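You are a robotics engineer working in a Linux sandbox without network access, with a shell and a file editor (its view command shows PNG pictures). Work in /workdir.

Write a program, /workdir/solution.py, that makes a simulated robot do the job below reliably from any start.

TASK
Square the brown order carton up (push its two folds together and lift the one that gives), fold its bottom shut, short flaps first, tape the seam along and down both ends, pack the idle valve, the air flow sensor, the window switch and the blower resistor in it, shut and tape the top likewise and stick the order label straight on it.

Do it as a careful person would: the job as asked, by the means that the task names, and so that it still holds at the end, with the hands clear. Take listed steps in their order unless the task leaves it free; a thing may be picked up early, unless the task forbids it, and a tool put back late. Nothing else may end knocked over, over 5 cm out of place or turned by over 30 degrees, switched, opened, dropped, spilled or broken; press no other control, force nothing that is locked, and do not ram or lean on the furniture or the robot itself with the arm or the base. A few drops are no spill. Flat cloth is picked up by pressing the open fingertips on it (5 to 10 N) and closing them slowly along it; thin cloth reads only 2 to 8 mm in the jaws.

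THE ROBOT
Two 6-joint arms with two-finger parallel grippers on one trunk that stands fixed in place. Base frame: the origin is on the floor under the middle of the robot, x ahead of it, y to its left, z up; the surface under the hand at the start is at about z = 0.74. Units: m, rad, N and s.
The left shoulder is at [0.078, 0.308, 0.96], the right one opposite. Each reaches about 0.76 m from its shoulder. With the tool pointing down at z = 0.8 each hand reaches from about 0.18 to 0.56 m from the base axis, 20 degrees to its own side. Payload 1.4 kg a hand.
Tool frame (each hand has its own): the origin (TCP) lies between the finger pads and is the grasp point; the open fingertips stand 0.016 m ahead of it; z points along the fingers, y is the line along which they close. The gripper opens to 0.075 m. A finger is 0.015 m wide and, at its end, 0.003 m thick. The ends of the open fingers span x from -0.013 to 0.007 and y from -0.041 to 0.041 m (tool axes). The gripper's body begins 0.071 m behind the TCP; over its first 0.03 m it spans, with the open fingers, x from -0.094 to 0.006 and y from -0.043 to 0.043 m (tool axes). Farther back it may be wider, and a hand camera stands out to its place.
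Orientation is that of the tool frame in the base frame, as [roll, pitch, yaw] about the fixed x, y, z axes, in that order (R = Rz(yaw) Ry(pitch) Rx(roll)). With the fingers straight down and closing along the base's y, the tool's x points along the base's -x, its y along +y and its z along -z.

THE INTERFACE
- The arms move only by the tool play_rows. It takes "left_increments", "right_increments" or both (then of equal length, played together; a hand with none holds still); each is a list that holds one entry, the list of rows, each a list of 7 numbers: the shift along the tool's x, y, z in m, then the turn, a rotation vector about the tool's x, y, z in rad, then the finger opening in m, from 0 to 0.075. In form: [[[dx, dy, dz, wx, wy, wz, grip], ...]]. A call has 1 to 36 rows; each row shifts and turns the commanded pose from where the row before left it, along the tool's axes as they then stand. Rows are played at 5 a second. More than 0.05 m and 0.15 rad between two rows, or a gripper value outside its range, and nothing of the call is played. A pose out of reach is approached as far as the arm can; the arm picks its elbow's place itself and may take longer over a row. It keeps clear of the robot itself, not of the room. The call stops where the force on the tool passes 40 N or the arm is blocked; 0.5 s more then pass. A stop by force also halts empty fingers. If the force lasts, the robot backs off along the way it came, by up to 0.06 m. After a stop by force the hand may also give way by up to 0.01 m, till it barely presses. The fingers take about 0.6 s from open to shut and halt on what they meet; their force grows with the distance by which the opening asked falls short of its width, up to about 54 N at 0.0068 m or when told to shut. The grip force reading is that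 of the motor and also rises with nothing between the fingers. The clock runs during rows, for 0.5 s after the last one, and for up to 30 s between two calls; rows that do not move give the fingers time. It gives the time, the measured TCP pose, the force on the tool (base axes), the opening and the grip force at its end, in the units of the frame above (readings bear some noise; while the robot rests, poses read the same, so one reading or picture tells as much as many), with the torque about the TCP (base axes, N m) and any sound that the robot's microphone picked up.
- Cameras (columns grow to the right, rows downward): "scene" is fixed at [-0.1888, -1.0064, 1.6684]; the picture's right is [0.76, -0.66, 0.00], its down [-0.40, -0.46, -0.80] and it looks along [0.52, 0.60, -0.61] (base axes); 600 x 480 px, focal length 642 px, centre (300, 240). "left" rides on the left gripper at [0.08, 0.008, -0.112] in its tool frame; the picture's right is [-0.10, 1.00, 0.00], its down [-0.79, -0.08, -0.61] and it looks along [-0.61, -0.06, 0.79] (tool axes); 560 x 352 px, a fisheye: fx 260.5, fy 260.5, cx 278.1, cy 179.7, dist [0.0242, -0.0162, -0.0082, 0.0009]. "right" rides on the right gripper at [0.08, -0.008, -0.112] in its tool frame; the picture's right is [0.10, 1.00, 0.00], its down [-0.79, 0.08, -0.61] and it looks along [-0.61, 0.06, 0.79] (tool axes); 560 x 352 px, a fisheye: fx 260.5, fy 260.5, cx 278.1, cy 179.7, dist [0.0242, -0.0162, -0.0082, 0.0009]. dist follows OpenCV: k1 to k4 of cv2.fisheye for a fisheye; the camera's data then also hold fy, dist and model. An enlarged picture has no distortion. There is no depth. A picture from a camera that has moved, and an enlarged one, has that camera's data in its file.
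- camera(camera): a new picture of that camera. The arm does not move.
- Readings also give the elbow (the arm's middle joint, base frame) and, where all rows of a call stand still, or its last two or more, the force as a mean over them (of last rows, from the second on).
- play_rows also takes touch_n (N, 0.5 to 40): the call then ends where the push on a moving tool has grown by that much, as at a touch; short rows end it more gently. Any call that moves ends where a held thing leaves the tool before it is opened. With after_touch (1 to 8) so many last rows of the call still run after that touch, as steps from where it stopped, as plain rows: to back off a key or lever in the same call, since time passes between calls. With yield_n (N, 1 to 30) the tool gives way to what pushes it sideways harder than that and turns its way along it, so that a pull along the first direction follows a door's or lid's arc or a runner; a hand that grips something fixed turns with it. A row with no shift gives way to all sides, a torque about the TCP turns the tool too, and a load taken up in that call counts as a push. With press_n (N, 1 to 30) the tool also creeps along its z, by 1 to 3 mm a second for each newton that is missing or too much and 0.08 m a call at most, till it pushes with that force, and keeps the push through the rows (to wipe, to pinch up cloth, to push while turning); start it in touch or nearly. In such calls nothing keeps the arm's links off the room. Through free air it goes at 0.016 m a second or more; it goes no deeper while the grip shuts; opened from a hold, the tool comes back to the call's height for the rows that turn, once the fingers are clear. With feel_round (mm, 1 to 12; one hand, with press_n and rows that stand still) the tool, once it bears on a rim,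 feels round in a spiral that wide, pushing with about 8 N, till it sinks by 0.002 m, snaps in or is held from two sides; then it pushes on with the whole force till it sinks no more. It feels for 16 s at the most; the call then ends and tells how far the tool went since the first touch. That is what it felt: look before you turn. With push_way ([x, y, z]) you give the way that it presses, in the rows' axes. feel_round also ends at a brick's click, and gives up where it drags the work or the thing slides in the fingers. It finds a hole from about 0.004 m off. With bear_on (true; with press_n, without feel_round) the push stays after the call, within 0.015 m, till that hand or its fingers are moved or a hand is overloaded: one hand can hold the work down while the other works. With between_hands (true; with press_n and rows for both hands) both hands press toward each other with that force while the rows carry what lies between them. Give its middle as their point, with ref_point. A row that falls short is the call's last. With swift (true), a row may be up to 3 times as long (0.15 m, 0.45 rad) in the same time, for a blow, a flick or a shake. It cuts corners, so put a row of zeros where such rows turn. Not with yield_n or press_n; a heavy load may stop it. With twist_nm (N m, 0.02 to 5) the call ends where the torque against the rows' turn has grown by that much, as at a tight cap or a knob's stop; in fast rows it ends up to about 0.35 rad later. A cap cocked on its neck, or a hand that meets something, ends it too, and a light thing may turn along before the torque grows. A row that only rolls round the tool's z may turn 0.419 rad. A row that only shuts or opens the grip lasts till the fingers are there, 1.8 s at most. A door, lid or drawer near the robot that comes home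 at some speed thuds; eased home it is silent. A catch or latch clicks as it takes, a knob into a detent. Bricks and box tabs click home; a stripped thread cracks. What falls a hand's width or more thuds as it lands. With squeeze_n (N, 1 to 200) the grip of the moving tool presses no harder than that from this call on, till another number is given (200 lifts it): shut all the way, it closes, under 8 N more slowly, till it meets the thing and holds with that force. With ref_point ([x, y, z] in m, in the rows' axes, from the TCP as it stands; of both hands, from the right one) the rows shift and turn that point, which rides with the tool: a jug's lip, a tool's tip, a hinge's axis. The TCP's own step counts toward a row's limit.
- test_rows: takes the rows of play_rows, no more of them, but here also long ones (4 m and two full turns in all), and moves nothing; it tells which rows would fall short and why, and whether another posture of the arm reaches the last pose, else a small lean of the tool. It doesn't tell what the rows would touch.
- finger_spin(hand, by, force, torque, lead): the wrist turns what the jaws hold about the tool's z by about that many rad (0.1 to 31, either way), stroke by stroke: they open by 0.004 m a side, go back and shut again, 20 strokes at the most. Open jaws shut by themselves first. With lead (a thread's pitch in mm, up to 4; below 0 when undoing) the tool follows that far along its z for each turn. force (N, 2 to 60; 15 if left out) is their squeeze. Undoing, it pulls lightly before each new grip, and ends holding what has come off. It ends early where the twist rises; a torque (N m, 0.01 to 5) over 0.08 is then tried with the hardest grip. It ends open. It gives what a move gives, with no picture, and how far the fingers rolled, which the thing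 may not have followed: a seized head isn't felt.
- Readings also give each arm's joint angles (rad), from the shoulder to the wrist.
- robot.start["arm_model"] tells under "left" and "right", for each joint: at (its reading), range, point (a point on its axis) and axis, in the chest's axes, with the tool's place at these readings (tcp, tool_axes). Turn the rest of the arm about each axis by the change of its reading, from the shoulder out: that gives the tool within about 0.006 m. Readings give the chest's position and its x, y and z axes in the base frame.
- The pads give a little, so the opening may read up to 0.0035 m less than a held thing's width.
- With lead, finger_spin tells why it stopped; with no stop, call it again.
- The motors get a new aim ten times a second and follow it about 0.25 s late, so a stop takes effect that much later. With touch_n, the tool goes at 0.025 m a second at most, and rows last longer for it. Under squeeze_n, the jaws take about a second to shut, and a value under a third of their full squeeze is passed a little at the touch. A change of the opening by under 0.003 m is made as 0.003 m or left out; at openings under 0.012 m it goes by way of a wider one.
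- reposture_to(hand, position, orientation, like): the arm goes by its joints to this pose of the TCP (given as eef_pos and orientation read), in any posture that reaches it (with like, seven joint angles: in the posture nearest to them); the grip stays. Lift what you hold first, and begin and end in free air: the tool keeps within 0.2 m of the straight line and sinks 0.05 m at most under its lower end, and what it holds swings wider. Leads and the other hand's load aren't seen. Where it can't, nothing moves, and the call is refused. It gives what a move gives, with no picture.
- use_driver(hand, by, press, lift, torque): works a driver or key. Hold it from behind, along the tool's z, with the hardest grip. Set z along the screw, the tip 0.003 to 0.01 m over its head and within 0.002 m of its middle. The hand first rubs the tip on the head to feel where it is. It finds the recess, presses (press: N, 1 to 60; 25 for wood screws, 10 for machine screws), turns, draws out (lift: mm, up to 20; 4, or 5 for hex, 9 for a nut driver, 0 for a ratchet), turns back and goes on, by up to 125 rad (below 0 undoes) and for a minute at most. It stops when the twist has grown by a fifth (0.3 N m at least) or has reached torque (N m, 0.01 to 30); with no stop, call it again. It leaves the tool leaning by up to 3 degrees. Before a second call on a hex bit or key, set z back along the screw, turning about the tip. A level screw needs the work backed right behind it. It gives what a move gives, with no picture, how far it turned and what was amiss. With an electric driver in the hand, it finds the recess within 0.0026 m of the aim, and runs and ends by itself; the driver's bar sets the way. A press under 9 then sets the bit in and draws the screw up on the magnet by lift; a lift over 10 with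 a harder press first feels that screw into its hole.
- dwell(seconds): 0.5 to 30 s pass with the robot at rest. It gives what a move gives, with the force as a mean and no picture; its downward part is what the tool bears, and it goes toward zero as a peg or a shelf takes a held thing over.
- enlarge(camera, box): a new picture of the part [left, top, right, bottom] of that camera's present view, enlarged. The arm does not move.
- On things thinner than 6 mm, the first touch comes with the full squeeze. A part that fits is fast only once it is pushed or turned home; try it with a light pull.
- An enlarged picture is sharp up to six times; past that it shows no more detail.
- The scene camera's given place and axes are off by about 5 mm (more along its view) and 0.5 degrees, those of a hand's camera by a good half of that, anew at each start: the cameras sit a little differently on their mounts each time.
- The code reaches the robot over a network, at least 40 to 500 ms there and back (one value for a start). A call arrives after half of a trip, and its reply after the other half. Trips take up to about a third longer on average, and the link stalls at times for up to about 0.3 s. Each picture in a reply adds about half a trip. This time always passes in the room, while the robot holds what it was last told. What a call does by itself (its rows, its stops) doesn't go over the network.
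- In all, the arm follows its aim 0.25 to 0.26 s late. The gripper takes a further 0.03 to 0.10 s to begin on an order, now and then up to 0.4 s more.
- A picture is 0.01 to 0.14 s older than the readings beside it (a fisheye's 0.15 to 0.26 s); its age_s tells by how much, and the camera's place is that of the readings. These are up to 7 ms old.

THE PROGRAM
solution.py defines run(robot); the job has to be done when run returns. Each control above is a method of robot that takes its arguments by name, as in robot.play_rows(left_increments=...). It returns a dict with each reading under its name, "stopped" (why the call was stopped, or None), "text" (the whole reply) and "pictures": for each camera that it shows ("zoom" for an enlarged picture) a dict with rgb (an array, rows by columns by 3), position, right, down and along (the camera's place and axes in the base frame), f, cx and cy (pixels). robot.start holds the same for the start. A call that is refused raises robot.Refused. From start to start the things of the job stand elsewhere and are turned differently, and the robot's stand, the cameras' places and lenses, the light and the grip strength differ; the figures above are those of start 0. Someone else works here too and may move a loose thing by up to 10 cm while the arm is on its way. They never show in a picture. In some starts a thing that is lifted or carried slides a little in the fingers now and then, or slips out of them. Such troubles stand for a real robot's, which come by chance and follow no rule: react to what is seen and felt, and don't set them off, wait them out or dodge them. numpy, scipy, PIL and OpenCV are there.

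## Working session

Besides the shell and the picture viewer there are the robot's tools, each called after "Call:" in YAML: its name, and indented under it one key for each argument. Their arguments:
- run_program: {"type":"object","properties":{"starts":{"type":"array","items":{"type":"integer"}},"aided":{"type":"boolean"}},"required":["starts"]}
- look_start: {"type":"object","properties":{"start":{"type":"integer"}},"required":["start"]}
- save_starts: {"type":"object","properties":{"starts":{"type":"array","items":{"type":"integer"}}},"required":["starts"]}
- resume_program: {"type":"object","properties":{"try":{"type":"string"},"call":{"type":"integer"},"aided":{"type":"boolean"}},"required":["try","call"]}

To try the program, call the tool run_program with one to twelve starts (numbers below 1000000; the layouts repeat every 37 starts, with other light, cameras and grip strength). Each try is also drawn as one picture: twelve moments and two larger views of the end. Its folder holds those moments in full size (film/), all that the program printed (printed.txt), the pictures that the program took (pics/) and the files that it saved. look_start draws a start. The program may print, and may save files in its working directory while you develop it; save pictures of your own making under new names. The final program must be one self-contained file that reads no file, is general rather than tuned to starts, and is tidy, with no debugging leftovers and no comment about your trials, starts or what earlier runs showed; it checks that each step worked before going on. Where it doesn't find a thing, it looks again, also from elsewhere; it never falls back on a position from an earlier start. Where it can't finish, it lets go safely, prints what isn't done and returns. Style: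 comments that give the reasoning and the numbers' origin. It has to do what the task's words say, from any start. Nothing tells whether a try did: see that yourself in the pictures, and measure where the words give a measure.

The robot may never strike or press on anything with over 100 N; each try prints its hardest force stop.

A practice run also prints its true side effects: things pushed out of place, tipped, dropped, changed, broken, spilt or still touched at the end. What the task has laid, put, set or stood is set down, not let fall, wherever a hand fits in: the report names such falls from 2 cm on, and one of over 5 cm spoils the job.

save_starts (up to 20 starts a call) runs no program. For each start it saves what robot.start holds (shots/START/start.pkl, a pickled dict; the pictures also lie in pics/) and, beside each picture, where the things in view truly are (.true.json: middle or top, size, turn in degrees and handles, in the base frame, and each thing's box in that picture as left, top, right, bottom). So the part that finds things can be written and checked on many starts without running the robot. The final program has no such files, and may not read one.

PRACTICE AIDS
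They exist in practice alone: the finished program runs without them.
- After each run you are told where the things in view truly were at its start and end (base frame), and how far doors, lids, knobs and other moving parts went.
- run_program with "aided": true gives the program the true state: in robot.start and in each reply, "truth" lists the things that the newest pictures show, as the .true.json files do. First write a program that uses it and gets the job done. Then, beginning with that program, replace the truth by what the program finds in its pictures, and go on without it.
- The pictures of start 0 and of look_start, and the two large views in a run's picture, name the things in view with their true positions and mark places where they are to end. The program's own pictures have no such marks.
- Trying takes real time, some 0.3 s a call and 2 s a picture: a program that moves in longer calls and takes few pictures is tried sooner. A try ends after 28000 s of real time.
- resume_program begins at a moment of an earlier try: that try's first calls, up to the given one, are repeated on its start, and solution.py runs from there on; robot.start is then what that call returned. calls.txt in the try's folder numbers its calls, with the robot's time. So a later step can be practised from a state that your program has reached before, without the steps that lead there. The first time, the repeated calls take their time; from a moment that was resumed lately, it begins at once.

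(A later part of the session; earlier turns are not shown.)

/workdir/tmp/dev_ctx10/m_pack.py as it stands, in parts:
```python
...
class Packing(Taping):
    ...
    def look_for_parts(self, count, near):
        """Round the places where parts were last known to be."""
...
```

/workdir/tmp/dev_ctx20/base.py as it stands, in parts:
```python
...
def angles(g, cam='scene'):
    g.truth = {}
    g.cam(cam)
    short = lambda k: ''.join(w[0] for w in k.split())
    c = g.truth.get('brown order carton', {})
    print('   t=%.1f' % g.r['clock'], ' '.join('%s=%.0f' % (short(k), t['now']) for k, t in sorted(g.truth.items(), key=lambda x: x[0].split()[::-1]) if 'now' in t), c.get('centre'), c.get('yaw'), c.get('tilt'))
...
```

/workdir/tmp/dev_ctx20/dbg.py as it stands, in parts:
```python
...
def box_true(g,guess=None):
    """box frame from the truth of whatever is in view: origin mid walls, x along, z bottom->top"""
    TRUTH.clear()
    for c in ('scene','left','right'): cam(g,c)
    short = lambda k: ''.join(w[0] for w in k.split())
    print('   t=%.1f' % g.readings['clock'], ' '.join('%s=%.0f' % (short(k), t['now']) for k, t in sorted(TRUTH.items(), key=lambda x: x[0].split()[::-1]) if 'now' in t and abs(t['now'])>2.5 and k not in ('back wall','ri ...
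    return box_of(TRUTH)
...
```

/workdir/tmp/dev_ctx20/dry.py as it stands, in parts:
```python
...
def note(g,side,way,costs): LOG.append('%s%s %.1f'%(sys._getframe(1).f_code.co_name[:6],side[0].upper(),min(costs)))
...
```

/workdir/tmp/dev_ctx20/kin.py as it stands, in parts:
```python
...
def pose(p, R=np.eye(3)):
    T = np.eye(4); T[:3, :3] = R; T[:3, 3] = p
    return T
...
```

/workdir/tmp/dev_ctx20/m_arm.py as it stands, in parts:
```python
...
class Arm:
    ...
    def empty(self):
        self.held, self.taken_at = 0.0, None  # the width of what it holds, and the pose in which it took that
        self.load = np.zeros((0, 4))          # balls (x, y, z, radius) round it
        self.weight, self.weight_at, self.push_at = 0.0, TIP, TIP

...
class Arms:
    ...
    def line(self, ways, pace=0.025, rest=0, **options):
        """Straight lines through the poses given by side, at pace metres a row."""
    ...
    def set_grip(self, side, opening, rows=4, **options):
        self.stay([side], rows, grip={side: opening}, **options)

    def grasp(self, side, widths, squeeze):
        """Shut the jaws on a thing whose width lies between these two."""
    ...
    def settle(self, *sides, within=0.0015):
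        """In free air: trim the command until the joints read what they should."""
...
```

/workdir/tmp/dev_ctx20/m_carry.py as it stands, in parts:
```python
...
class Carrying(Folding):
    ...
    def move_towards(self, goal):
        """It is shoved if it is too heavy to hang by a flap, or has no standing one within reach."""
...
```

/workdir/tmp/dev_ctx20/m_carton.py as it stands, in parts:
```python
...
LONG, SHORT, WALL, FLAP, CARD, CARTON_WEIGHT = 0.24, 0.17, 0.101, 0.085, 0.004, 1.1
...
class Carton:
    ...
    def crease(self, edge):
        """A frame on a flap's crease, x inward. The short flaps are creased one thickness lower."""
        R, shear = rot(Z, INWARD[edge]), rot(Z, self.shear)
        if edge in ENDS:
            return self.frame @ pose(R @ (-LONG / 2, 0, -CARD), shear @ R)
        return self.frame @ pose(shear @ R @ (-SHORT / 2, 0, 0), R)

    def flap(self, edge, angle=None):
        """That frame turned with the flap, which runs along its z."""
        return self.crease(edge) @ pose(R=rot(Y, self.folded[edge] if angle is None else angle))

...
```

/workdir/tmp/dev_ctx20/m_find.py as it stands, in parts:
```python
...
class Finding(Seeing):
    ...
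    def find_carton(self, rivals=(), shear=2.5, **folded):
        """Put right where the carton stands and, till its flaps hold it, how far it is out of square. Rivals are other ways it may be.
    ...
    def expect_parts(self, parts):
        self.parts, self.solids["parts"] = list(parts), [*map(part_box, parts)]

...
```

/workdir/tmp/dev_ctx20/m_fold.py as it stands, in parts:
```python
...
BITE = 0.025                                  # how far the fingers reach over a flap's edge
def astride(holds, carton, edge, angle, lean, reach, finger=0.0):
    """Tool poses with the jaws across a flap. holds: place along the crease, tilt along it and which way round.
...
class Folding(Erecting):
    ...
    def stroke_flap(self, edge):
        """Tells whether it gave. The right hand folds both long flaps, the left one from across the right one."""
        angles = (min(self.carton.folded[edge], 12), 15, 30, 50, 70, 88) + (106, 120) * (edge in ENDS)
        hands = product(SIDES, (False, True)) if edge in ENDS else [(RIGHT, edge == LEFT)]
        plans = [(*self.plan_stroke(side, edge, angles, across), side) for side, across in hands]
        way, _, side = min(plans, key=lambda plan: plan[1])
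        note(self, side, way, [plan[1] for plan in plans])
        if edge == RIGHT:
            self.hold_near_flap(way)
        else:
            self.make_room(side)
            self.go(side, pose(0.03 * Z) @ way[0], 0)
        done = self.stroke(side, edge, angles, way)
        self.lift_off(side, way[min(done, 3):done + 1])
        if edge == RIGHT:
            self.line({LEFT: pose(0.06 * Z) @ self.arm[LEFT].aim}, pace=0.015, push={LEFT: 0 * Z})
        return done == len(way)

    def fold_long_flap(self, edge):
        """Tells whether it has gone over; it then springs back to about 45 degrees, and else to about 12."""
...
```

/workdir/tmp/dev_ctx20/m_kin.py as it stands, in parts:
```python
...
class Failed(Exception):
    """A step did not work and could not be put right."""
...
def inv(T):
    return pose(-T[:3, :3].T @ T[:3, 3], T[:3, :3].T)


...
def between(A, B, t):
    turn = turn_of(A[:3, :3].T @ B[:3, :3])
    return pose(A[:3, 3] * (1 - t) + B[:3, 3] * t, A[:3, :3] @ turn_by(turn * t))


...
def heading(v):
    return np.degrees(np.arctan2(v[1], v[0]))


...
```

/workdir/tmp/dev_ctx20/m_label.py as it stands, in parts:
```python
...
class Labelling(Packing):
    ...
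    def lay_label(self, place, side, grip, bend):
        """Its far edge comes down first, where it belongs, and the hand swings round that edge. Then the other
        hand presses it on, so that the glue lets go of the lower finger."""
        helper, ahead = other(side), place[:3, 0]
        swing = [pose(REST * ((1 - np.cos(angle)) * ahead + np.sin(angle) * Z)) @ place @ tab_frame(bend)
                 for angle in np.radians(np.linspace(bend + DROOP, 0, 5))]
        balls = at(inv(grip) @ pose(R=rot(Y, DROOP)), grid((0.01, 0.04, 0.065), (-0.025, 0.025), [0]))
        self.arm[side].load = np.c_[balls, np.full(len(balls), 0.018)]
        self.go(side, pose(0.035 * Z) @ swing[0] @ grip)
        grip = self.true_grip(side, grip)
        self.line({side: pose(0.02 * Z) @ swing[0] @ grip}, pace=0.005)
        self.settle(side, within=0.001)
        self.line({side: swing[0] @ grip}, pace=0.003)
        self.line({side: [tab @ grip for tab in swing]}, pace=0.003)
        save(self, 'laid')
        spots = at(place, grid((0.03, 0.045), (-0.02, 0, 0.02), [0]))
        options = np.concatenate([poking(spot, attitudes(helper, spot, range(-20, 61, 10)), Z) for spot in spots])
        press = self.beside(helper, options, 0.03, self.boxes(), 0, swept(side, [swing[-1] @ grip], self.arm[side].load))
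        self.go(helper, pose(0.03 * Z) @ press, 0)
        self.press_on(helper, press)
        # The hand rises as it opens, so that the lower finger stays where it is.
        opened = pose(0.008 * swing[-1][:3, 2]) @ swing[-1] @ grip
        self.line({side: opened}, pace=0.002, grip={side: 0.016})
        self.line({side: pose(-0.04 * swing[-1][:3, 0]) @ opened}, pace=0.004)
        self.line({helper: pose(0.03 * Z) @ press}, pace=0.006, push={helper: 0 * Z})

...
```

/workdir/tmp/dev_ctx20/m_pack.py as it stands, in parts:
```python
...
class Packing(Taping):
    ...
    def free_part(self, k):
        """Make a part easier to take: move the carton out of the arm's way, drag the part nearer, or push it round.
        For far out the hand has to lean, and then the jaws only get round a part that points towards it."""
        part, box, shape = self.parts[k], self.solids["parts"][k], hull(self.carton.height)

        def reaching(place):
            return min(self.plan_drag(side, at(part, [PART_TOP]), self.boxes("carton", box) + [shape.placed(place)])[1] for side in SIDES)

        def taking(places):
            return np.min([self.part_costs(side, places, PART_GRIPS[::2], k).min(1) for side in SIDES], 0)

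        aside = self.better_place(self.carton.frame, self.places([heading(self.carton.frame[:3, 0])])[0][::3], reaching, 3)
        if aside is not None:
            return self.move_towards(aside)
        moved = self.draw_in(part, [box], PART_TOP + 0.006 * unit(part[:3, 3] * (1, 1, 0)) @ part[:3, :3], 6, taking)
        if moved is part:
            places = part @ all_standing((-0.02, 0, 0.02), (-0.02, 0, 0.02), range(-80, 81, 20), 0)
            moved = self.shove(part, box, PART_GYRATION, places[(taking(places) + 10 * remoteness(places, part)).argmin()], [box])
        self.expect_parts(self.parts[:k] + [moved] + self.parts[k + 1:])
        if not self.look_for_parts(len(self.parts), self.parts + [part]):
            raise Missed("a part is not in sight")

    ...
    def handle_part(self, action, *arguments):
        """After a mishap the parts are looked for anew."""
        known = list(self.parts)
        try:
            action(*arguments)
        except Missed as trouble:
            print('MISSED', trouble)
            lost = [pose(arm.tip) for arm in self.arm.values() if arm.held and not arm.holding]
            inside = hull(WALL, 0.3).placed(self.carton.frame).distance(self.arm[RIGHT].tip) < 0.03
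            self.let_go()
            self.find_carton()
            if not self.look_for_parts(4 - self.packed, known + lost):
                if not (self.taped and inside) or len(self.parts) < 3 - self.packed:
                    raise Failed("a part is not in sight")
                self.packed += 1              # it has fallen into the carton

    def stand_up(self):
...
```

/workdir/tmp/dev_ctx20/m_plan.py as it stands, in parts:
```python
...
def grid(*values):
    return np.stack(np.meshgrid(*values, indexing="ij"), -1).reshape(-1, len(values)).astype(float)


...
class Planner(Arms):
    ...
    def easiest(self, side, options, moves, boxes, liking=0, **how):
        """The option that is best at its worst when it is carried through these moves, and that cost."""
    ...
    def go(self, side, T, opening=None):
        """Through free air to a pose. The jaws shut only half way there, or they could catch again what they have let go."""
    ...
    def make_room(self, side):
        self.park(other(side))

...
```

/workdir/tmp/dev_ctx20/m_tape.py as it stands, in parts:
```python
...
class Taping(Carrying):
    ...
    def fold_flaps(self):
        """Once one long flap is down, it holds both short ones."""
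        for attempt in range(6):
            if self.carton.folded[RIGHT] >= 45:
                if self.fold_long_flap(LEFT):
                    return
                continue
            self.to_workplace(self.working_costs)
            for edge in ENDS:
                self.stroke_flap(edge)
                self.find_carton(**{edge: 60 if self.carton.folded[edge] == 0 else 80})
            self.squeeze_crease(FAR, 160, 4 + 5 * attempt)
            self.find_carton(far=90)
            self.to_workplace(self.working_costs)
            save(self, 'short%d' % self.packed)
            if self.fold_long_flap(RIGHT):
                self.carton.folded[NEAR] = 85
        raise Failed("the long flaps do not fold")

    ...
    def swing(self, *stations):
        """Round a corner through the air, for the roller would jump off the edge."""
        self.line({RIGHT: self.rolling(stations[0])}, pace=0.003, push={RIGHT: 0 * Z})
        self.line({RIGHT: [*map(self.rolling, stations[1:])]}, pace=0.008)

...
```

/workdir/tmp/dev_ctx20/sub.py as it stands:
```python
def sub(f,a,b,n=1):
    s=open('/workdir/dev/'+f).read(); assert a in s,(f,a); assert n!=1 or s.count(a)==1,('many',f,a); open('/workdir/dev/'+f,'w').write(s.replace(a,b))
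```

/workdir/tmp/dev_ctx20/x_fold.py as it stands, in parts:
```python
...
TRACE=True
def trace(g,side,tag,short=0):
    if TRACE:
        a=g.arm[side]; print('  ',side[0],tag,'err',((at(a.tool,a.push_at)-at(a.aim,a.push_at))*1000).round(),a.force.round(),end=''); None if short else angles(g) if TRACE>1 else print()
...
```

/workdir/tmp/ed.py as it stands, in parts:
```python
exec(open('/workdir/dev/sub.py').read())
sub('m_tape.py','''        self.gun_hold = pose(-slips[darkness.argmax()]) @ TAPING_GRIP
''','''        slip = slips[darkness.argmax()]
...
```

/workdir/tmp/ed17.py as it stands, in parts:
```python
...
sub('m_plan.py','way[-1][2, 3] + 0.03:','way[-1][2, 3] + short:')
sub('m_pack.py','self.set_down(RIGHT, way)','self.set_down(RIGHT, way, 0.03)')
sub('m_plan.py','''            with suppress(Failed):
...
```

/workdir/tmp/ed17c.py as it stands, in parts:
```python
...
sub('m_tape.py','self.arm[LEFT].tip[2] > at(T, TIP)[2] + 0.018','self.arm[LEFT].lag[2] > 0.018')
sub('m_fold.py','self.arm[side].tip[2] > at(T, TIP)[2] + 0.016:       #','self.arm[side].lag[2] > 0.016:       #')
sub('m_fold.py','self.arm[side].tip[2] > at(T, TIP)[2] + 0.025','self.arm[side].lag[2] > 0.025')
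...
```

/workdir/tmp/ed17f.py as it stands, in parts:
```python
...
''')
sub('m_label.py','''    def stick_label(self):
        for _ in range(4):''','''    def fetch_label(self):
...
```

```bash
cd /workdir && cat dev/m_arm.py && cat dev/m_eyes.py && cat dev/x_run.py dev/go.sh dev/strip.py
```

```text
# ------------------------------------------------------------------ moving the soft arms
# Each joint is a spring with dry friction. Both figures come from the lag of the
# joint readings behind the command, set against the force and torque readings.

STIFFNESS = np.array([76, 76, 76, 9.6, 9.4, 10])
# Beyond the motors, unseen by the readings, a joint has some play and sags for each metre of the
# hand's lever. These two come from matching the hand cameras' pictures over many postures.
PLAY = np.radians([0.16, 0.03, 0, 0, 0.09, 0.09])
SAG, HAND_BALANCE = np.radians([0, 1.0, 1.2, 3.2, 6.0, 0]), np.array([-0.04, 0, -0.13])


def friction_lag(q):
    return np.radians([0.38, max(0.3, 1.0 + 0.9 * np.sin(q[1])), 1.05, 0.9, 0.8, 0.67])


class Arm:
    """Where one arm is meant to be, and the command that gets it there."""

    def __init__(self, side, readings):
        self.side, self.readings = side, readings
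        self.offset = np.zeros(6)             # how far each joint truly lies from its reading
        self.mount = pose()                   # and the camera from its given place
        self.sliding = np.zeros(6)            # the way each joint last went, -1 to 1
        self.grip = float(np.clip(self.gap, 0, OPEN))
        self.slacken()
        self.empty()

    def slacken(self):
        self.q, self.sent, self.push = self.joints, self.reading, np.zeros(3)
        self.trim = np.zeros(6)               # what the spring model leaves unexplained

    def empty(self):
        self.held, self.taken_at = 0.0, None  # the width of what it holds, and the pose in which it took that
        self.load = np.zeros((0, 4))          # balls (x, y, z, radius) round it
        self.weight, self.weight_at, self.push_at = 0.0, TIP, TIP

    @property
    def reading(self):
        turn = Rotation.from_euler("xyz", self.readings[self.side + "_orientation"])
        return pose(self.readings[self.side + "_eef_pos"], turn.as_matrix())

    def unread(self, q):
        return self.offset - PLAY * self.sliding - SAG * lever(self.side, q, HAND_BALANCE)[:, 2]

    @property
    def joints(self):
        q = inverse(self.side, self.reading)[0]
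        return q + self.unread(q)

    @property
    def tool(self):
        return forward(self.side, self.joints)

    @property
    def tip(self):
        return at(self.tool, TIP)

    @property
    def aim(self):
        return forward(self.side, self.q)

    @property
    def lag(self):
        """From where the fingertips are meant to be to where they are."""
        return self.tip - at(self.aim, TIP)

    @property
    def gap(self):
        return self.readings[self.side + "_finger_gap"]

    @property
    def holding(self):
        return 0 < self.held < 3 * self.gap

    def command(self, q, push):
        """The pose to send so that friction, load and push leave the joints at q."""
        self.sliding = np.clip(self.sliding + (q - self.q) / np.radians(0.25), -1, 1)
        self.q, self.push = q, push
        torque = lever(self.side, q, self.push_at) @ push + lever(self.side, q, self.weight_at) @ (self.weight * Z)
        ahead = q - self.unread(q) + friction_lag(q) * self.sliding + self.trim + torque / STIFFNESS
        return forward(self.side, np.clip(ahead, LOW + [0, 0, 0.3, 0.005, 0.005, 0.005], HIGH - 0.005))

    def row_to(self, T, opening):
        step, self.sent = inv(self.sent) @ T, T
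        return [float(value) for value in (*step[:3, 3], *turn_of(step[:3, :3]), opening)]


class Arms:
    """Plays joint paths and straight lines on one arm or both."""

    def __init__(self, robot):
        self.robot = robot
        self.readings = dict(robot.start)
        self.arm = {side: Arm(side, self.readings) for side in SIDES}
        self.moving, self.heard = False, ""

    def call(self, control, **arguments):
        reply = getattr(self.robot, control)(**arguments)
        self.readings.update(reply)
        self.moving = control == "play_rows"
        self.heard += "".join(line for line in reply["text"].splitlines() if line.startswith("heard"))
        return reply

    def command_afresh(self, arm):
        """Rows count from the robot's command, which it replaces by the measured pose when a call is stopped or
        ends out of reach. This gives the command outright, or if that is refused, the measured pose."""
        for _ in range(2):
            turn = Rotation.from_matrix(arm.sent[:3, :3]).as_euler("xyz")
            with suppress(self.robot.Refused):
                if not self.call("reposture_to", hand=arm.side, position=arm.sent[:3, 3].tolist(), orientation=turn.tolist(),
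                                 like=list(self.readings[arm.side + "_joint angles"]))["stopped"]:
                    return
                for stopped in self.arm.values():
                    stopped.sent = stopped.reading
            arm.sent = arm.reading

    def play(self, paths, push=None, grip=None, **options):
        """paths: joint angles by side, one per row. push: the force to exert at the end. grip: the opening, or several from start to end."""
        count, steps = max(map(len, paths.values())), []
        arms = [self.arm[side] for side in paths]
        for arm, path in zip(arms, paths.values()):
            openings = np.ravel((grip or {}).get(arm.side, arm.grip))
            openings = np.interp(range(1, count + 1), np.linspace(0, count, len(openings)), openings)
            forces = np.linspace(arm.push, (push or {}).get(arm.side, arm.push), count + 1)[1:]
            steps.append([(arm.command(path[min(k, len(path) - 1)], forces[k]), openings[k]) for k in range(count)])
            arm.grip = float(openings[-1])
        steps, done = list(zip(*steps)), 0
        while done < count:
            rows, begun = [], []
            while done < count and len(rows) < 36:
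                # A row may span 0.05 m and 0.15 rad at most.
                pieces = int(1 + np.max([np.divide(apart(arm.sent, T), (0.048, 0.145)) for arm, (T, _) in zip(arms, steps[done])]))
                rows.append([arm.row_to(between(arm.sent, T, 1 / pieces), opening) for arm, (T, opening) in zip(arms, steps[done])])
                begun.append(done + 1)
                done += pieces == 1
            reply = self.call("play_rows", **{side + "_increments": [list(own)] for side, own in zip(paths, zip(*rows))}, **options)
            brushed = re.search(r"in row (\d+).*left the tool", reply["stopped"] or "")
            if brushed and not any(arm.held for arm in self.arm.values()):        # a flap has touched both open fingers in passing
                done = begun[int(brushed[1]) - 1]
                for arm in self.arm.values():
                    arm.sent = arm.reading if arm in arms else arm.sent
                    self.command_afresh(arm)
            elif reply["stopped"]:
                for arm in self.arm.values():
                    arm.slacken()
                    self.command_afresh(arm)
                raise Missed(reply["stopped"])
            elif "out of reach" in reply["text"]:
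                for arm in arms:
                    arm.sent = arm.reading if "would meet" in reply["text"] else arm.sent
                    self.command_afresh(arm)
        if any(arm.held and not arm.holding for arm in arms):
            raise Missed("a thing has slipped out of the jaws")

    def line(self, ways, pace=0.025, rest=0, **options):
        """Straight lines through the poses given by side, at pace metres a row."""
        ways = {side: way if isinstance(way, list) else [way] for side, way in ways.items()}
        paths = {side: [] for side in ways}
        now = {side: self.arm[side].aim for side in ways}
        for k in range(max(map(len, ways.values()))):
            goal = {side: way[min(k, len(way) - 1)] for side, way in ways.items()}
            count = int(1 + np.max([np.divide(apart(now[side], goal[side]), (pace, 4 * pace)) for side in ways]))
            for side in ways:
                for i in range(1, count + 1):
                    q, room = inverse(side, between(now[side], goal[side], i / count))
                    if room < -0.1:
                        raise Missed("the %s arm cannot reach" % side)
                    paths[side].append(np.clip(q, LOW, HIGH))
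            now = goal
        self.play({side: path + path[-1:] * rest for side, path in paths.items()}, **options)

    def stay(self, sides, rows=2, **options):
        self.play({side: [self.arm[side].q] * rows for side in sides}, **options)

    def set_grip(self, side, opening, rows=4, **options):
        self.stay([side], rows, grip={side: opening}, **options)

    def grasp(self, side, widths, squeeze):
        """Shut the jaws on a thing whose width lies between these two."""
        arm = self.arm[side]
        self.set_grip(side, 0, 7, squeeze_n=squeeze)
        if not widths[0] < arm.gap < widths[1]:
            self.set_grip(side, OPEN)
            raise Missed("the jaws have not got the thing")
        arm.held, arm.taken_at = arm.gap, arm.aim

    def settle(self, *sides, within=0.0015):
        """In free air: trim the command until the joints read what they should."""
        for _ in range(3):
            off = [side for side in sides if np.linalg.norm(
                at(self.arm[side].tool, self.arm[side].push_at) - at(self.arm[side].aim, self.arm[side].push_at)) > within]
            if not off:
                return
            for side in off:
                arm = self.arm[side]
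                short = arm.q - arm.joints
                wrong = np.abs(short) > np.radians(0.12)
                onward = wrong & (short * arm.sliding > 0.8 * np.abs(short))
                arm.trim = np.clip(arm.trim + short * np.where(onward, 1.0, 0.5 * wrong), -0.06, 0.06)
                arm.sliding = np.where(wrong, np.sign(short), arm.sliding)
            self.stay(off)

    def wait(self, seconds):
        self.call("dwell", seconds=seconds)

# ------------------------------------------------------------------ looking round
# The readings are off by a degree or two in every joint, anew at each start. Both hands
# first take pictures from these postures (degrees; left, right). They stay 0.12 m over the table
# and short of the sheet's stand, see all of the table twice, and tell the joints' errors apart.

TOUR = np.radians([[[-35, 5, 80, 60, -40, -105], [-55, -5, 95, 75, 30, -10]],
                   [[-65, 30, 60, 65, 20, -35], [-55, -5, 140, 10, 45, 10]],
                   [[-30, -5, 90, 70, 0, -5], [-20, -40, 120, 60, 20, 40]],
                   [[-75, 0, 145, 35, 75, 60], [-30, -45, 130, 30, -5, -20]],
                   [[-25, -10, 75, 70, -10, -80], [25, -5, 110, 75, -30, -25]],
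                   [[10, -25, 105, 50, -40, -5], [55, 0, 70, 75, -10, -10]],
                   [[30, -15, 140, 30, -35, -50], [50, 20, 55, 75, -25, 60]]])


def matched_rays(views):
    """For each two views, the rays to the features that both show."""
    sift, found, pairs = cv2.SIFT_create(1500, contrastThreshold=0.02), [], {}
    for view in views:
        points, looks = sift.detectAndCompute(cv2.cvtColor(view.rgb, cv2.COLOR_RGB2GRAY), np.uint8(~view.hidden))
        if len(points) < 2:
            raise Failed("a hand's camera shows nothing")
        found.append((view.rays([point.pt for point in points]), np.sqrt(looks / looks.sum(1, keepdims=True))))
    for i, j in zip(*np.triu_indices(len(views), 1)):
        alike = found[i][1] @ found[j][1].T
        best, (second, first) = alike.argmax(1), np.partition(alike, -2, 1)[:, -2:].T
        sure = (1 - first < 0.6 * (1 - second)) & (alike.argmax(0)[best] == np.arange(len(best)))
        if sure.sum() >= 15:
            pairs[i, j] = found[i][0][sure], found[j][0][best[sure]]
    return pairs


def calibrate(views):
    """The joint offsets and camera mounts with which matched rays meet; the views' frames are put right too.
    Gives six offsets and the mount's shift and turn for each arm."""
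    pairs, count = matched_rays(views), len(views)
    # The spread of each unknown, as the robot's description has it; each single posture may be off by 0.06 degrees.
    spread = np.r_[np.tile([0.02, 0.008, 0.008, 0.06, 0.04, 0.06] + [0.002, 0.002, 0.006] + [0.005] * 3, 2), [0.001] * 6 * count]
    mounts = [inv(forward(view.name, view.joints)) @ view.frame for view in views]
    errors = np.zeros(len(spread))
    for tolerance in (0.05, 0.02, 0.008, 0.004, 0.002, 0.002, 0.002):
        effects = np.zeros((count, 6, len(errors)))       # of each unknown on each camera's place and turn
        for k, view in enumerate(views):
            arm, own = 12 * SIDES.index(view.name) + np.arange(12), 24 + 6 * k + np.arange(6)
            tool, points, axes = skeleton(view.name, view.joints + errors[arm[:6]] + errors[own])
            view.frame = tool @ mounts[k] @ pose(errors[arm[6:9]], turn_by(errors[arm[9:]]))
            effects[k][:, arm[:6]] = effects[k][:, own] = np.c_[cross(axes, view.frame[:3, 3] - points), axes].T
            effects[k][:3, arm[6:9]] = effects[k][3:, arm[9:]] = view.frame[:3, :3]
        curvature, slope = np.diag(spread ** -2), errors / spread ** 2
        for (i, j), (a, b) in pairs.items():
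            a, b = a @ views[i].frame[:3, :3].T, b @ views[j].frame[:3, :3].T
            base = views[i].frame[:3, 3] - views[j].frame[:3, 3]
            scale = np.hypot(length(cross(a, base)), length(cross(b, base)))
            miss = cross(a, b) @ base / scale
            shift = cross(a, b) - np.outer(cross(a, b) @ unit(base), unit(base))
            rows = np.c_[shift, cross(a, cross(b, base)), -shift, cross(b, cross(base, a))] / scale[:, None]
            weighed = rows.T / (1 + (miss / tolerance) ** 2) ** 2 / 0.002 ** 2
            effect = np.vstack(effects[[i, j]])
            curvature += effect.T @ (weighed @ rows) @ effect
            slope += effect.T @ (weighed @ miss)
        errors -= np.linalg.solve(curvature, slope)
    return errors[:24].reshape(2, 12)


class Seeing(Planner):

    def look(self, side):
        arm = self.arm[side]
        if self.moving:                       # the arm follows late, and a picture is up to 0.26 s old
            self.wait(0.5)
        view = View(side, self.call("camera", camera=side)["pictures"][side])
        view.joints, view.frame = arm.joints, arm.tool @ inv(arm.reading) @ view.frame @ arm.mount
        for body in self.arm.values():
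            centres, radii = body_balls(body.side, body.joints, body.gap, body.load)
            view.hide(centres, radii)
        return view

    def survey(self):
        """Pictures of the whole table, which also calibrate the arms."""
        views = []
        for arm in self.arm.values():
            arm.grip = 0
        for postures in TOUR:
            rows = 3 + int(max(np.abs((q - self.arm[side].q) * SWEEP).max() for side, q in zip(SIDES, postures)) / 0.03)
            self.play({side: [*np.linspace(self.arm[side].q, q, rows), q, q] for side, q in zip(SIDES, postures)})
            views += [self.look(side) for side in SIDES]
        for arm, errors in zip(self.arm.values(), calibrate(views)):
            arm.offset, arm.mount = errors[:6], pose(errors[6:9], turn_by(errors[9:]))
            arm.q = arm.q + arm.offset
        self.eye = {view.name: (inv(self.arm[view.name].tool) @ view.frame, view, ~view.hidden) for view in views[-2:]}
        return views

    def share_seen(self, side, tools, points, past=()):
        """How many of these points the hand's camera shows, past the fingers and some boxes, for each tool pose."""
        mount, view, clear = self.eye[side]
        cameras = tools @ mount
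        ways = points - cameras[:, None, :3, 3]
        shown = view.sample(clear, at(view.frame, ways @ cameras[:, :3, :3]))
        for box in past:
            shown *= box.entry(cameras[:, None, :3, 3], ways) > 1
        return shown.mean(1)

    def face(self, side, points, distance, again=0, past=()):
        """Move the hand no more than it takes to see the points from above. Each time again it goes elsewhere."""
        arm, middle = self.arm[side], points.mean(0)
        random = np.random.default_rng(again)
        q = np.clip(arm.q + random.normal(0, 0.7, (6000, 6)) * random.uniform(size=(6000, 1)), LOW + 0.1, HIGH - 0.1)
        tools = forward(side, q)
        way = middle - (tools @ self.eye[side][0])[:, :3, 3]
        travel = np.abs((q - arm.q) * SWEEP).max(1)
        costs = (2 * np.abs(travel - 0.2 * (again > 0)) - 3 * self.share_seen(side, tools, points, past) + 1.5 * unit(way)[:, 2]
                 + 2 * np.log(length(way) / distance) ** 2 + 10 * (q[:, 2] < 0.6))
        good = np.argsort(costs)[:500]
        cramped = self.gaps(side, q[good], self.boxes())[1].min(1) < 0.035
        self.go(side, tools[good[cramped.argmin()]], 0)

    def look_at(self, side, *where):
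        self.face(side, *where)
        return self.look(side)
import builtins,traceback
if not DRY:
    _LOG=open('log.txt','w')
    def print(*a,**k): k.pop('file',0); builtins.print(*a,file=_LOG,flush=True,**k)
def run(robot):
    global TRACE
    TRACE=not DRY
    g=Job(robot); steps=g.steps(); k=FIRST
    if RESUME and not DRY: load(g,*RESUME); FIX(g)
    try:
        for k in range(0 if DRY else FIRST,LAST):
            print('== %d %s [%d] t=%.0f'%(k,steps[k][0],NCALL[0],g.readings['clock']))
            g.persist(steps[k][1]); save(g,'s%d'%(k+1) if k else 'found')
        builtins.print('DONE',LAST)
    except (Failed,robot.Refused) as e:
        if DRY: raise
        print(traceback.format_exc()); builtins.print('FAILED step',k,e)
    except Exception:
        print(traceback.format_exc()); raise
    g.let_go(); DRY or box_true(g)
RESUME=None; FIRST=0; LAST=13; LIMIT=9000; FIX=lambda g:None
#!/bin/bash
# go.sh 'settings' : build the dev program
cd /workdir; echo "$1" | dev/mk.sh $(cat dev/mods) x_run
"""Builds the final program from the modules, without the development aids."""
import ast,re,sys
MODS=[m for m in open('/workdir/dev/mods').read().split() if m.startswith('m_')]
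DEBUG={'note','trace','save','seen','seen_gun','seen_parts','parts_true','gun_error','label_true','box_true','truth_line','zoomat','cam'}
FLAGS={'TRACE','DRY','NCALL','TRUTH'}
src=''.join(open('/workdir/dev/%s.py'%m).read().rstrip('\n')+'\n\n' for m in MODS).rstrip('\n')+'\n'
lines=src.split('\n')
def debug(n):
    if isinstance(n,ast.For): return all(map(debug,n.body))
    if isinstance(n,ast.If): return not n.orelse and all(map(debug,n.body))
    if not isinstance(n,ast.Expr): return False
    for c in ast.walk(n):
        if isinstance(c,ast.Name) and c.id in FLAGS: return True
        if isinstance(c,ast.Call) and isinstance(c.func,ast.Name):
            if c.func.id in DEBUG: return True
            if c.func.id=='print' and not ast.get_source_segment(src,c).startswith('print("'): return True
    return False
cuts=[]
def visit(n):
    for c in ast.iter_child_nodes(n):
        if isinstance(c,ast.stmt) and debug(c): cuts.append(c)
        else: visit(c)
visit(ast.parse(src))
for c in sorted(cuts,key=lambda c:(c.lineno,c.col_offset),reverse=True):
    head,tail=lines[c.lineno-1][:c.col_offset],lines[c.end_lineno-1][c.end_col_offset:]
    if head.strip(): new=[re.sub(r';\s*$','',head)+tail]
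    elif tail.strip().startswith(';'): new=[head+tail.strip()[1:].strip()]
    else: new=[]
    lines[c.lineno-1:c.end_lineno]=new
out='\n'.join(lines); compile(out,'x','exec')
open(sys.argv[1],'w').write(out)
tree=ast.parse(out)
import builtins
defined={n.id for n in ast.walk(tree) if isinstance(n,ast.Name) and isinstance(n.ctx,ast.Store)}|{n.name for n in ast.walk(tree) if isinstance(n,(ast.FunctionDef,ast.ClassDef,ast.ExceptHandler))}|{n.arg for n in ast.walk(tree) if isinstance(n,ast.arg)}|{(a.asname or a.name) for n in ast.walk(tree) if isinstance(n,(ast.Import,ast.ImportFrom)) for a in n.names}
loaded={n.id for n in ast.walk(tree) if isinstance(n,ast.Name) and isinstance(n.ctx,ast.Load)}|{n.attr for n in ast.walk(tree) if isinstance(n,ast.Attribute) and isinstance(n.ctx,ast.Load)}
print('undefined',{n.id for n in ast.walk(tree) if isinstance(n,ast.Name)}-defined-set(dir(builtins)))
print('never used',defined-loaded-{'_','run','__init__',None},{n.attr for n in ast.walk(tree) if isinstance(n,ast.Attribute)}-loaded)
for f in ast.walk(tree):
    if isinstance(f,ast.FunctionDef):
        st={n.id for n in ast.walk(f) if isinstance(n,ast.Name) and isinstance(n.ctx,ast.Store)}|{n.name for n in ast.walk(f) if isinstance(n,ast.ExceptHandler) and n.name}|{a.arg for a in f.args.args}
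        un=st-{n.id for n in ast.walk(f) if isinstance(n,ast.Name) and isinstance(n.ctx,ast.Load)}-{'_','self'}
        if un: print('unused in',f.name,un)
print(len(lines),'lines; longest',max(map(len,lines)),'; over 140:',sum(len(l)>140 for l in lines),'; over 120:',sum(len(l)>120 for l in lines))
```

```bash
cd /workdir && cat > tmp/e1.py <<'EOF'
exec(open('/workdir/dev/sub.py').read())
sub('m_fold.py','''        return done == len(way)

    def fold_long_flap''','''        return angles[max(done - 1, 0)] >= 88

    def fold_short_flap(self, edge):
        """Tells whether it has gone over; it then springs back to about 60 degrees, and the next time to 80."""
        gave = self.stroke_flap(edge)
        if gave:
            self.carton.folded[edge] = 80 if self.carton.folded[edge] else 60
        self.find_carton()
        return gave

    def spread_flap(self, edge, bend):
        """A long flap that leans in by 3 degrees stops the short ones. It is bent out, and keeps about a quarter of that.
        Meanwhile the hand presses down and inward, or the carton would tip over with it."""
        carton, angle = self.carton, self.carton.folded[edge]
        holds = astride(grid((-0.04, 0, 0.04), range(-60, 61, 10), (1, -1)), carton, edge, angle, angle, FLAP - BITE)
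        above, bent = pose(0.04 * Z), carton.flap(edge, -bend) @ inv(carton.flap(edge, angle))
        boxes = self.boxes("carton") + carton.boxes(**{edge: 180})
        plans = [(*self.easiest(side, holds, [pose(), above, bent], boxes, 1 + holds[:, 2, 2], opening=0.05, alone=True), side)
                 for side in SIDES]
        T, cost, side = min(plans, key=lambda plan: plan[1])
        note(self, side, [T], [plan[1] for plan in plans])
        if cost > 50:
            return
        self.make_room(side)
        self.go(side, above @ T, 0.05)
        self.settle(side, within=0.003)
        self.line({side: T}, pace=0.012)
        self.grasp(side, (CARD / 4, 3 * CARD), 30)
        self.line({side: bent @ T}, pace=0.008, rest=10, push={side: 3 * carton.crease(edge)[:3, 0] - 12 * Z})
        trace(self, side, 'bent'); TRACE and box_true(self)
        self.line({side: between(T, bent @ T, 0.3)}, pace=0.012, push={side: 0 * Z})
        self.arm[side].empty()
        self.set_grip(side, 0.05)
        self.line({side: above @ T})
        self.find_carton(**{edge: 0})
        TRACE and box_true(self)

    def fold_long_flap''')
sub('m_tape.py','''            for edge in ENDS:
                self.stroke_flap(edge)
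                self.find_carton(**{edge: 60 if self.carton.folded[edge] == 0 else 80})
''','''            if not all(map(self.fold_short_flap, ENDS)):
                for edge in SIDES:
                    self.spread_flap(edge, 24 + 3 * attempt)
                continue
''')
sub('m_pack.py','''        self.expect_parts(self.parts[:k] + [moved] + self.parts[k + 1:])
''','''        self.expect_parts(self.parts[:k] + [moved] + self.parts[k + 1:])
        self.find_carton()
''')
sub('m_pack.py','''                if not (self.taped and inside) or len(self.parts) < 3 - self.packed:
                    raise Failed("a part is not in sight")
                self.packed += 1              # it has fallen into the carton
''','''                if self.taped and inside and len(self.parts) == 3 - self.packed:
                    self.packed += 1          # it has fallen into the carton
                else:
                    self.look_behind_carton(known + lost)

    def look_behind_carton(self, known):
        """It may hide a part, so it is moved aside."""
        frame = self.carton.frame
        places = self.places([heading(frame[:3, 0])])[0]
        ahead, aside = (places[:, :2, 3] - frame[:2, 3]).T
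        with suppress(Missed):
            self.move_towards(places[(np.abs(np.abs(aside) - 0.18) + 3 * np.abs(ahead + 0.03)).argmin()])
        if not self.look_for_parts(4 - self.packed, known + [pose(0.15 * X) @ frame]):
            raise Failed("a part is not in sight")
''')
sub('m_label.py','''        self.go(side, pose(0.035 * Z) @ swing[0] @ grip)
''','''        self.make_room(side)
        self.go(side, pose(0.035 * Z) @ swing[0] @ grip)
''')
EOF
python3 tmp/e1.py; dev/go.sh ''; cat tmp/rv.py; cat dev/m_shove.py | sed -n 1,140p; grep -n "def box_true" -A14 dev/*.py | head -40
```

```text
exec(open('tmp/st.py').read())
import re,glob
def views_before(d,n,count,g):
    """the last count hand views up to call n"""
    calls=[l for l in open(d+'/calls.txt').read().split('\n') if l.strip()]; k=0; files=[]
    pics=sorted([f for f in glob.glob(d+'/pics/*.png') if '/000_' not in f],key=lambda f:int(f.split('/')[-1].split('_')[0]))
    cams=[l for l in calls if re.search(r'camera|enlarge',l)]
    num=lambda l:int(re.search(r'\d+',l)[0])
    sel=[f for f,l in zip(pics,cams) if num(l)<=n][-count:]; views=[]
    for f in sel:
        p=loadpic(f); side=f.split('_')[-1][:-4]; v=View(side,p); a=g.arm[side]
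        nominal=g.eye[side][0]@inv(a.mount); q=inverse(side,v.frame@inv(nominal))[0]; a.sliding=np.zeros(6); q=q+a.unread(q)
        v.joints,v.frame=q,forward(side,q)@g.eye[side][0]; v.hide(*body_balls(side,q,0)); v.mark_table(g.outline,g.table); views.append(v)
    return views

# ------------------------------------------------------------------ shoving and dragging things over the table

GYRATION = 0.135                              # about how far from its middle the carton bears on the table
FARTHEST = 0.5                                # ahead of this x the hands soon cannot get behind a thing


def all_standing(xs, ys, yaws, z):
    x, y, yaw = grid(xs, ys, yaws).T
    return pose(np.c_[x, y, 0 * x + z], frame_zx(Z, arm_plane(np.radians(yaw))[0]))


def at_each(frames, points):
    return points @ np.swapaxes(frames[:, :3, :3], 1, 2) + frames[:, None, :3, 3]


def hull(height, top=FLAP):
    """The carton as one box in its own frame."""
    return Box(pose(), (-LONG / 2 - CARD, -SHORT / 2 - CARD, -height), (LONG / 2 + CARD, SHORT / 2 + CARD, top))


def remoteness(frames, goal):
    """About how far the corners of cartons lie from the goal's. Half a turn changes nothing."""
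    return length(frames[..., :2, 3] - goal[:2, 3]) + 0.15 * np.arccos(np.abs(frames[..., :3, 0] @ goal[:3, 0]).clip(0, 1))


class Shoving(Finding):

    def room_round(self, frames, thing, overhang=0.02, boxes=None):
        """How clear of the other things and of the table's edge a box would be in each frame."""
        points = at_each(frames, thing.points())
        return np.min([box.distance(points).min(1) for box in boxes or self.boxes("carton")]
                      + [within(self.outline, points).min(1) + overhang], 0)

    def better_place(self, frame, places, cost_at, gain):
        """The nearby place that makes the next step easiest, if it gains that much over the present one."""
        now = cost_at(frame)
        costs = [cost_at(place) + 3 * remoteness(place, frame) for place in places if now > gain]
        print('  cost here %.1f best %.1f' % (now, min(costs, default=now)))
        return places[np.argmin(costs)] if min(costs, default=now) < now - gain else None

    def shove_carton(self, goal):
        carton = self.carton
        carton.frame = self.shove(carton.frame, hull(carton.height, 0).placed(carton.frame), GYRATION, goal, self.solids["carton"])
        self.find_carton()

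    def plan_shove(self, side, edge, inward, depth, moves, boxes):
        """The pose in which the shut fingers reach that deep past a point of an upper edge, and its cost."""
        R = attitudes(side, edge, range(-30, 61, 10), range(-60, 61, 15), range(-100, 101, 25))
        R = R[(rise(R, -inward) > -35) & (rise(R, Z) > 15)]
        tips, ridges = (ends @ np.swapaxes(R, 1, 2) for ends in (RIDGE_START, RIDGE_WAY))
        lowest = tips[..., 2].min(1, keepdims=True)
        under = np.concatenate([tips, tips + ridges * ((lowest + depth - tips[..., 2]) / ridges[..., 2]).clip(0)[..., None]], 1)
        foremost = under[np.arange(len(R)), (under @ inward).argmax(1)]
        options = pose(edge - np.c_[foremost[:, :2], lowest + depth], R)
        return self.easiest(side, options, [pose(-0.018 * inward), pose(0.03 * Z - 0.018 * inward), *moves], boxes, over(10 - rise(R, -inward), 45),
                            touching=4, opening=0, alone=True)

    def shove(self, frame, thing, gyration, goal, own):
        """One push with a fingertip on a side of a box, towards the goal and with a second push in mind. frame lies at the
        thing's balance; own are its boxes among the solids. Gives the frame that should result."""
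        boxes, shape = self.boxes(*own), thing.placed(inv(frame))
        depth, stride, pushes = min(2 * thing.half[2], 0.03), gyration / 27, []
        for turn, aside in product(INWARD.values(), np.linspace(-0.7, 0.7, 5)):
            inward, along = rot(Z, turn).T[:2]
            spot = at(shape.frame, (aside * along - inward + Z) * shape.half)
            # With dry friction it slides along the push and turns by the push's leverage.
            step = pose(stride * inward, turn_by(stride * cross(spot, inward) * Z / gyration ** 2))
            where = at(frame, spot), frame[:3, :3] @ inward, depth
            cost, side = min((self.plan_shove(side, *where, [], boxes)[1], side) for side in SIDES)
            if cost < 4 and min(box.distance(where[0] - 0.018 * where[1] - depth * Z) for box in boxes) > 0.008:
                pushes += [(cost, side, where, np.array([np.linalg.matrix_power(step, k) for k in range(0, count, 2)]))
                           for count in range(3, 20, 2)]
        if not pushes:
            return frame
        ease, steps = np.array([push[0] for push in pushes]) / 100, np.array([push[3][-1] for push in pushes])
        first = remoteness(frame @ steps, goal)
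        second = (remoteness((frame @ steps)[:, None] @ steps, goal) + ease + 0.015).min(1)
        wanted = min(0.03, self.room_round(frame[None], shape, 0.05, boxes)[0])
        costs = 0.25 * first + np.minimum(first, second) + over(wanted - self.room_round(frame @ steps, shape, 0.05, boxes), 0.08)
        costs += over((frame @ steps)[:, 0, 3] - max(FARTHEST, frame[0, 3], goal[0, 3]), 0.2)
        plans = []
        for k in np.argsort(costs + ease)[:40]:
            _, side, where, way = pushes[k]
            if len(plans) < 8:
                moves = frame @ way @ inv(frame)
                T, cost = self.plan_shove(side, *where, moves[-1:], boxes)
                plans += [(costs[k] + cost / 100 + over(cost - 4, 10), side, where[1], T, moves, cost)] * bool(cost < 6)
        if not plans:
            return frame
        _, side, inward, T, moves, cost = min(plans, key=lambda plan: plan[0])
        note(self, side, [T], [cost, 1000 + 1000 * remoteness(frame, goal), 1000 + 1000 * remoteness(moves[-1] @ frame, goal)])
        print('  shove from', frame[:2, 3].round(3), round(heading(frame[:3, 0])), 'to', (moves[-1] @ frame)[:2, 3].round(3), round(heading((moves[-1] @ frame)[:3, 0])), 'goal', goal[:2, 3].round(3), round(heading(goal[:3, 0])))
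        off = pose(-0.018 * inward) @ T
        self.make_room(side)
        self.go(side, pose(0.03 * Z) @ off, 0)
        self.line({side: off}, pace=0.008, push={side: -Z * (thing.half[2] < 0.02)})       # by a low thing it slides on the table
        self.line({side: list(moves @ T)}, pace=0.008)
        self.line({side: [moves[-1] @ off, pose(0.03 * Z) @ moves[-1] @ off]}, pace=0.012, push={side: 0 * Z})
        return moves[-1] @ frame

    def plan_drag(self, side, track, boxes, others_way=()):
        R = attitudes(side, track.mean(0), range(0, 76, 5))
        steps = [poking(spot, R, Z) for spot in track]
        # The thing may hang back by a step, and the arm must not be stretched straight then.
        liking = [1 + R[:, 2, 2] + slippery(R, Z) + over(-inverse(side, before)[1], 0.05) for before in steps[:1] + steps[:-1]]
        for k, T in enumerate(others_way):
            liking[k] += crowding(side, inverse(side, steps[k])[0], 0, swept(other(side), [T]))
        return self.choose(side, steps, [boxes] * len(track), liking, touching=4, opening=0, alone=True)

    def drag(self, tracks, press, boxes):
        """Fingertips bear on a thing's top and take it along their tracks. The table holds back with some 0.4 of the pressure."""
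        ways = {}
        for side, track in tracks.items():
            ways[side], cost = self.plan_drag(side, track, boxes, ways.get(other(side), ()))
            note(self, side, ways[side], [cost, 1000 + 1000 * length(track[-1] - track[0])])
        for side in SIDES:
            self.park(side)
        for side, way in ways.items():
            self.go(side, pose(0.025 * Z) @ way[0], 0)
        self.settle(*ways, within=0.003)
        self.line({side: way[0] for side, way in ways.items()}, pace=0.008)
        self.stay(ways, 3, push=dict.fromkeys(ways, -press * Z))
        self.line(ways, pace=0.006, rest=2, push={side: press * (0.4 * unit(track[-1] - track[0]) - Z) for side, track in tracks.items()})
        for side in ways: trace(self, side, 'there')
        self.line({side: pose(0.04 * Z) @ way[-1] for side, way in ways.items()}, pace=0.008, push=dict.fromkeys(ways, 0 * Z))

    def draw_in(self, frame, own, spot, press, costs_of):
        """Drag a thing by one spot to a place nearby where it is much easier to take, if there is one. Gives its frame."""
        boxes, shifts = self.boxes(*own), grid(*[np.linspace(-0.1, 0.1, 9)] * 2, [0])
        room = np.min([self.room_round(pose(share * shifts), box, 0, boxes) for box in own for share in (0.5, 1)], 0)
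        staying = length(shifts).argmin()
        costs = costs_of(pose(shifts) @ frame) + over(min(0.02, room[staying]) - room, 0.003) + 10 * length(shifts)
        track = at(frame, spot) + np.linspace(0, shifts[costs.argmin()], 3)
        cost, side = min((self.plan_drag(side, track, boxes)[1], side) for side in SIDES)
        print('  draw in: %.1f to %.1f, reach %.1f' % (costs[staying], costs.min(), cost), shifts[costs.argmin()])
        if cost > 8 or costs.min() > 0.7 * costs[staying]:
            return frame
        self.drag({side: track}, press, boxes)
        return pose(track[-1] - track[0]) @ frame
dev/dbg.py:61:def box_true(g,guess=None):
dev/dbg.py-62-    """box frame from the truth of whatever is in view: origin mid walls, x along, z bottom->top"""
dev/dbg.py-63-    TRUTH.clear()
dev/dbg.py-64-    for c in ('scene','left','right'): cam(g,c)
dev/dbg.py-65-    short = lambda k: ''.join(w[0] for w in k.split())
dev/dbg.py-66-    print('   t=%.1f' % g.readings['clock'], ' '.join('%s=%.0f' % (short(k), t['now']) for k, t in sorted(TRUTH.items(), key=lambda x: x[0].split()[::-1]) if 'now' in t and abs(t['now'])>2.5 and k not in ('back wall','right wall')),end='')
dev/dbg.py-67-    return box_of(TRUTH)
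dev/dbg.py-68-def box_of(TRUTH,show=1):
dev/dbg.py-69-    M={'left wall':None}
dev/dbg.py-70-    A=[];B=[]
dev/dbg.py-71-    for w,(x,y,h) in {'front':(0,.085,.0505),'back':(0,-.085,.0505),'left':(-.12,0,.0465),'right':(.12,0,.0465)}.items():
dev/dbg.py-72-        if w+' wall' in TRUTH: A.append([x,y,0]);B.append(TRUTH[w+' wall']['centre'])
dev/dbg.py-73-        for e,s in (('bottom',-1),('top',1)):
dev/dbg.py-74-            k='%s %s flap'%(w,e)
dev/dbg.py-75-            if k in TRUTH: A.append([x,y,s*h]);B.append(TRUTH[k]['pivot'])
```

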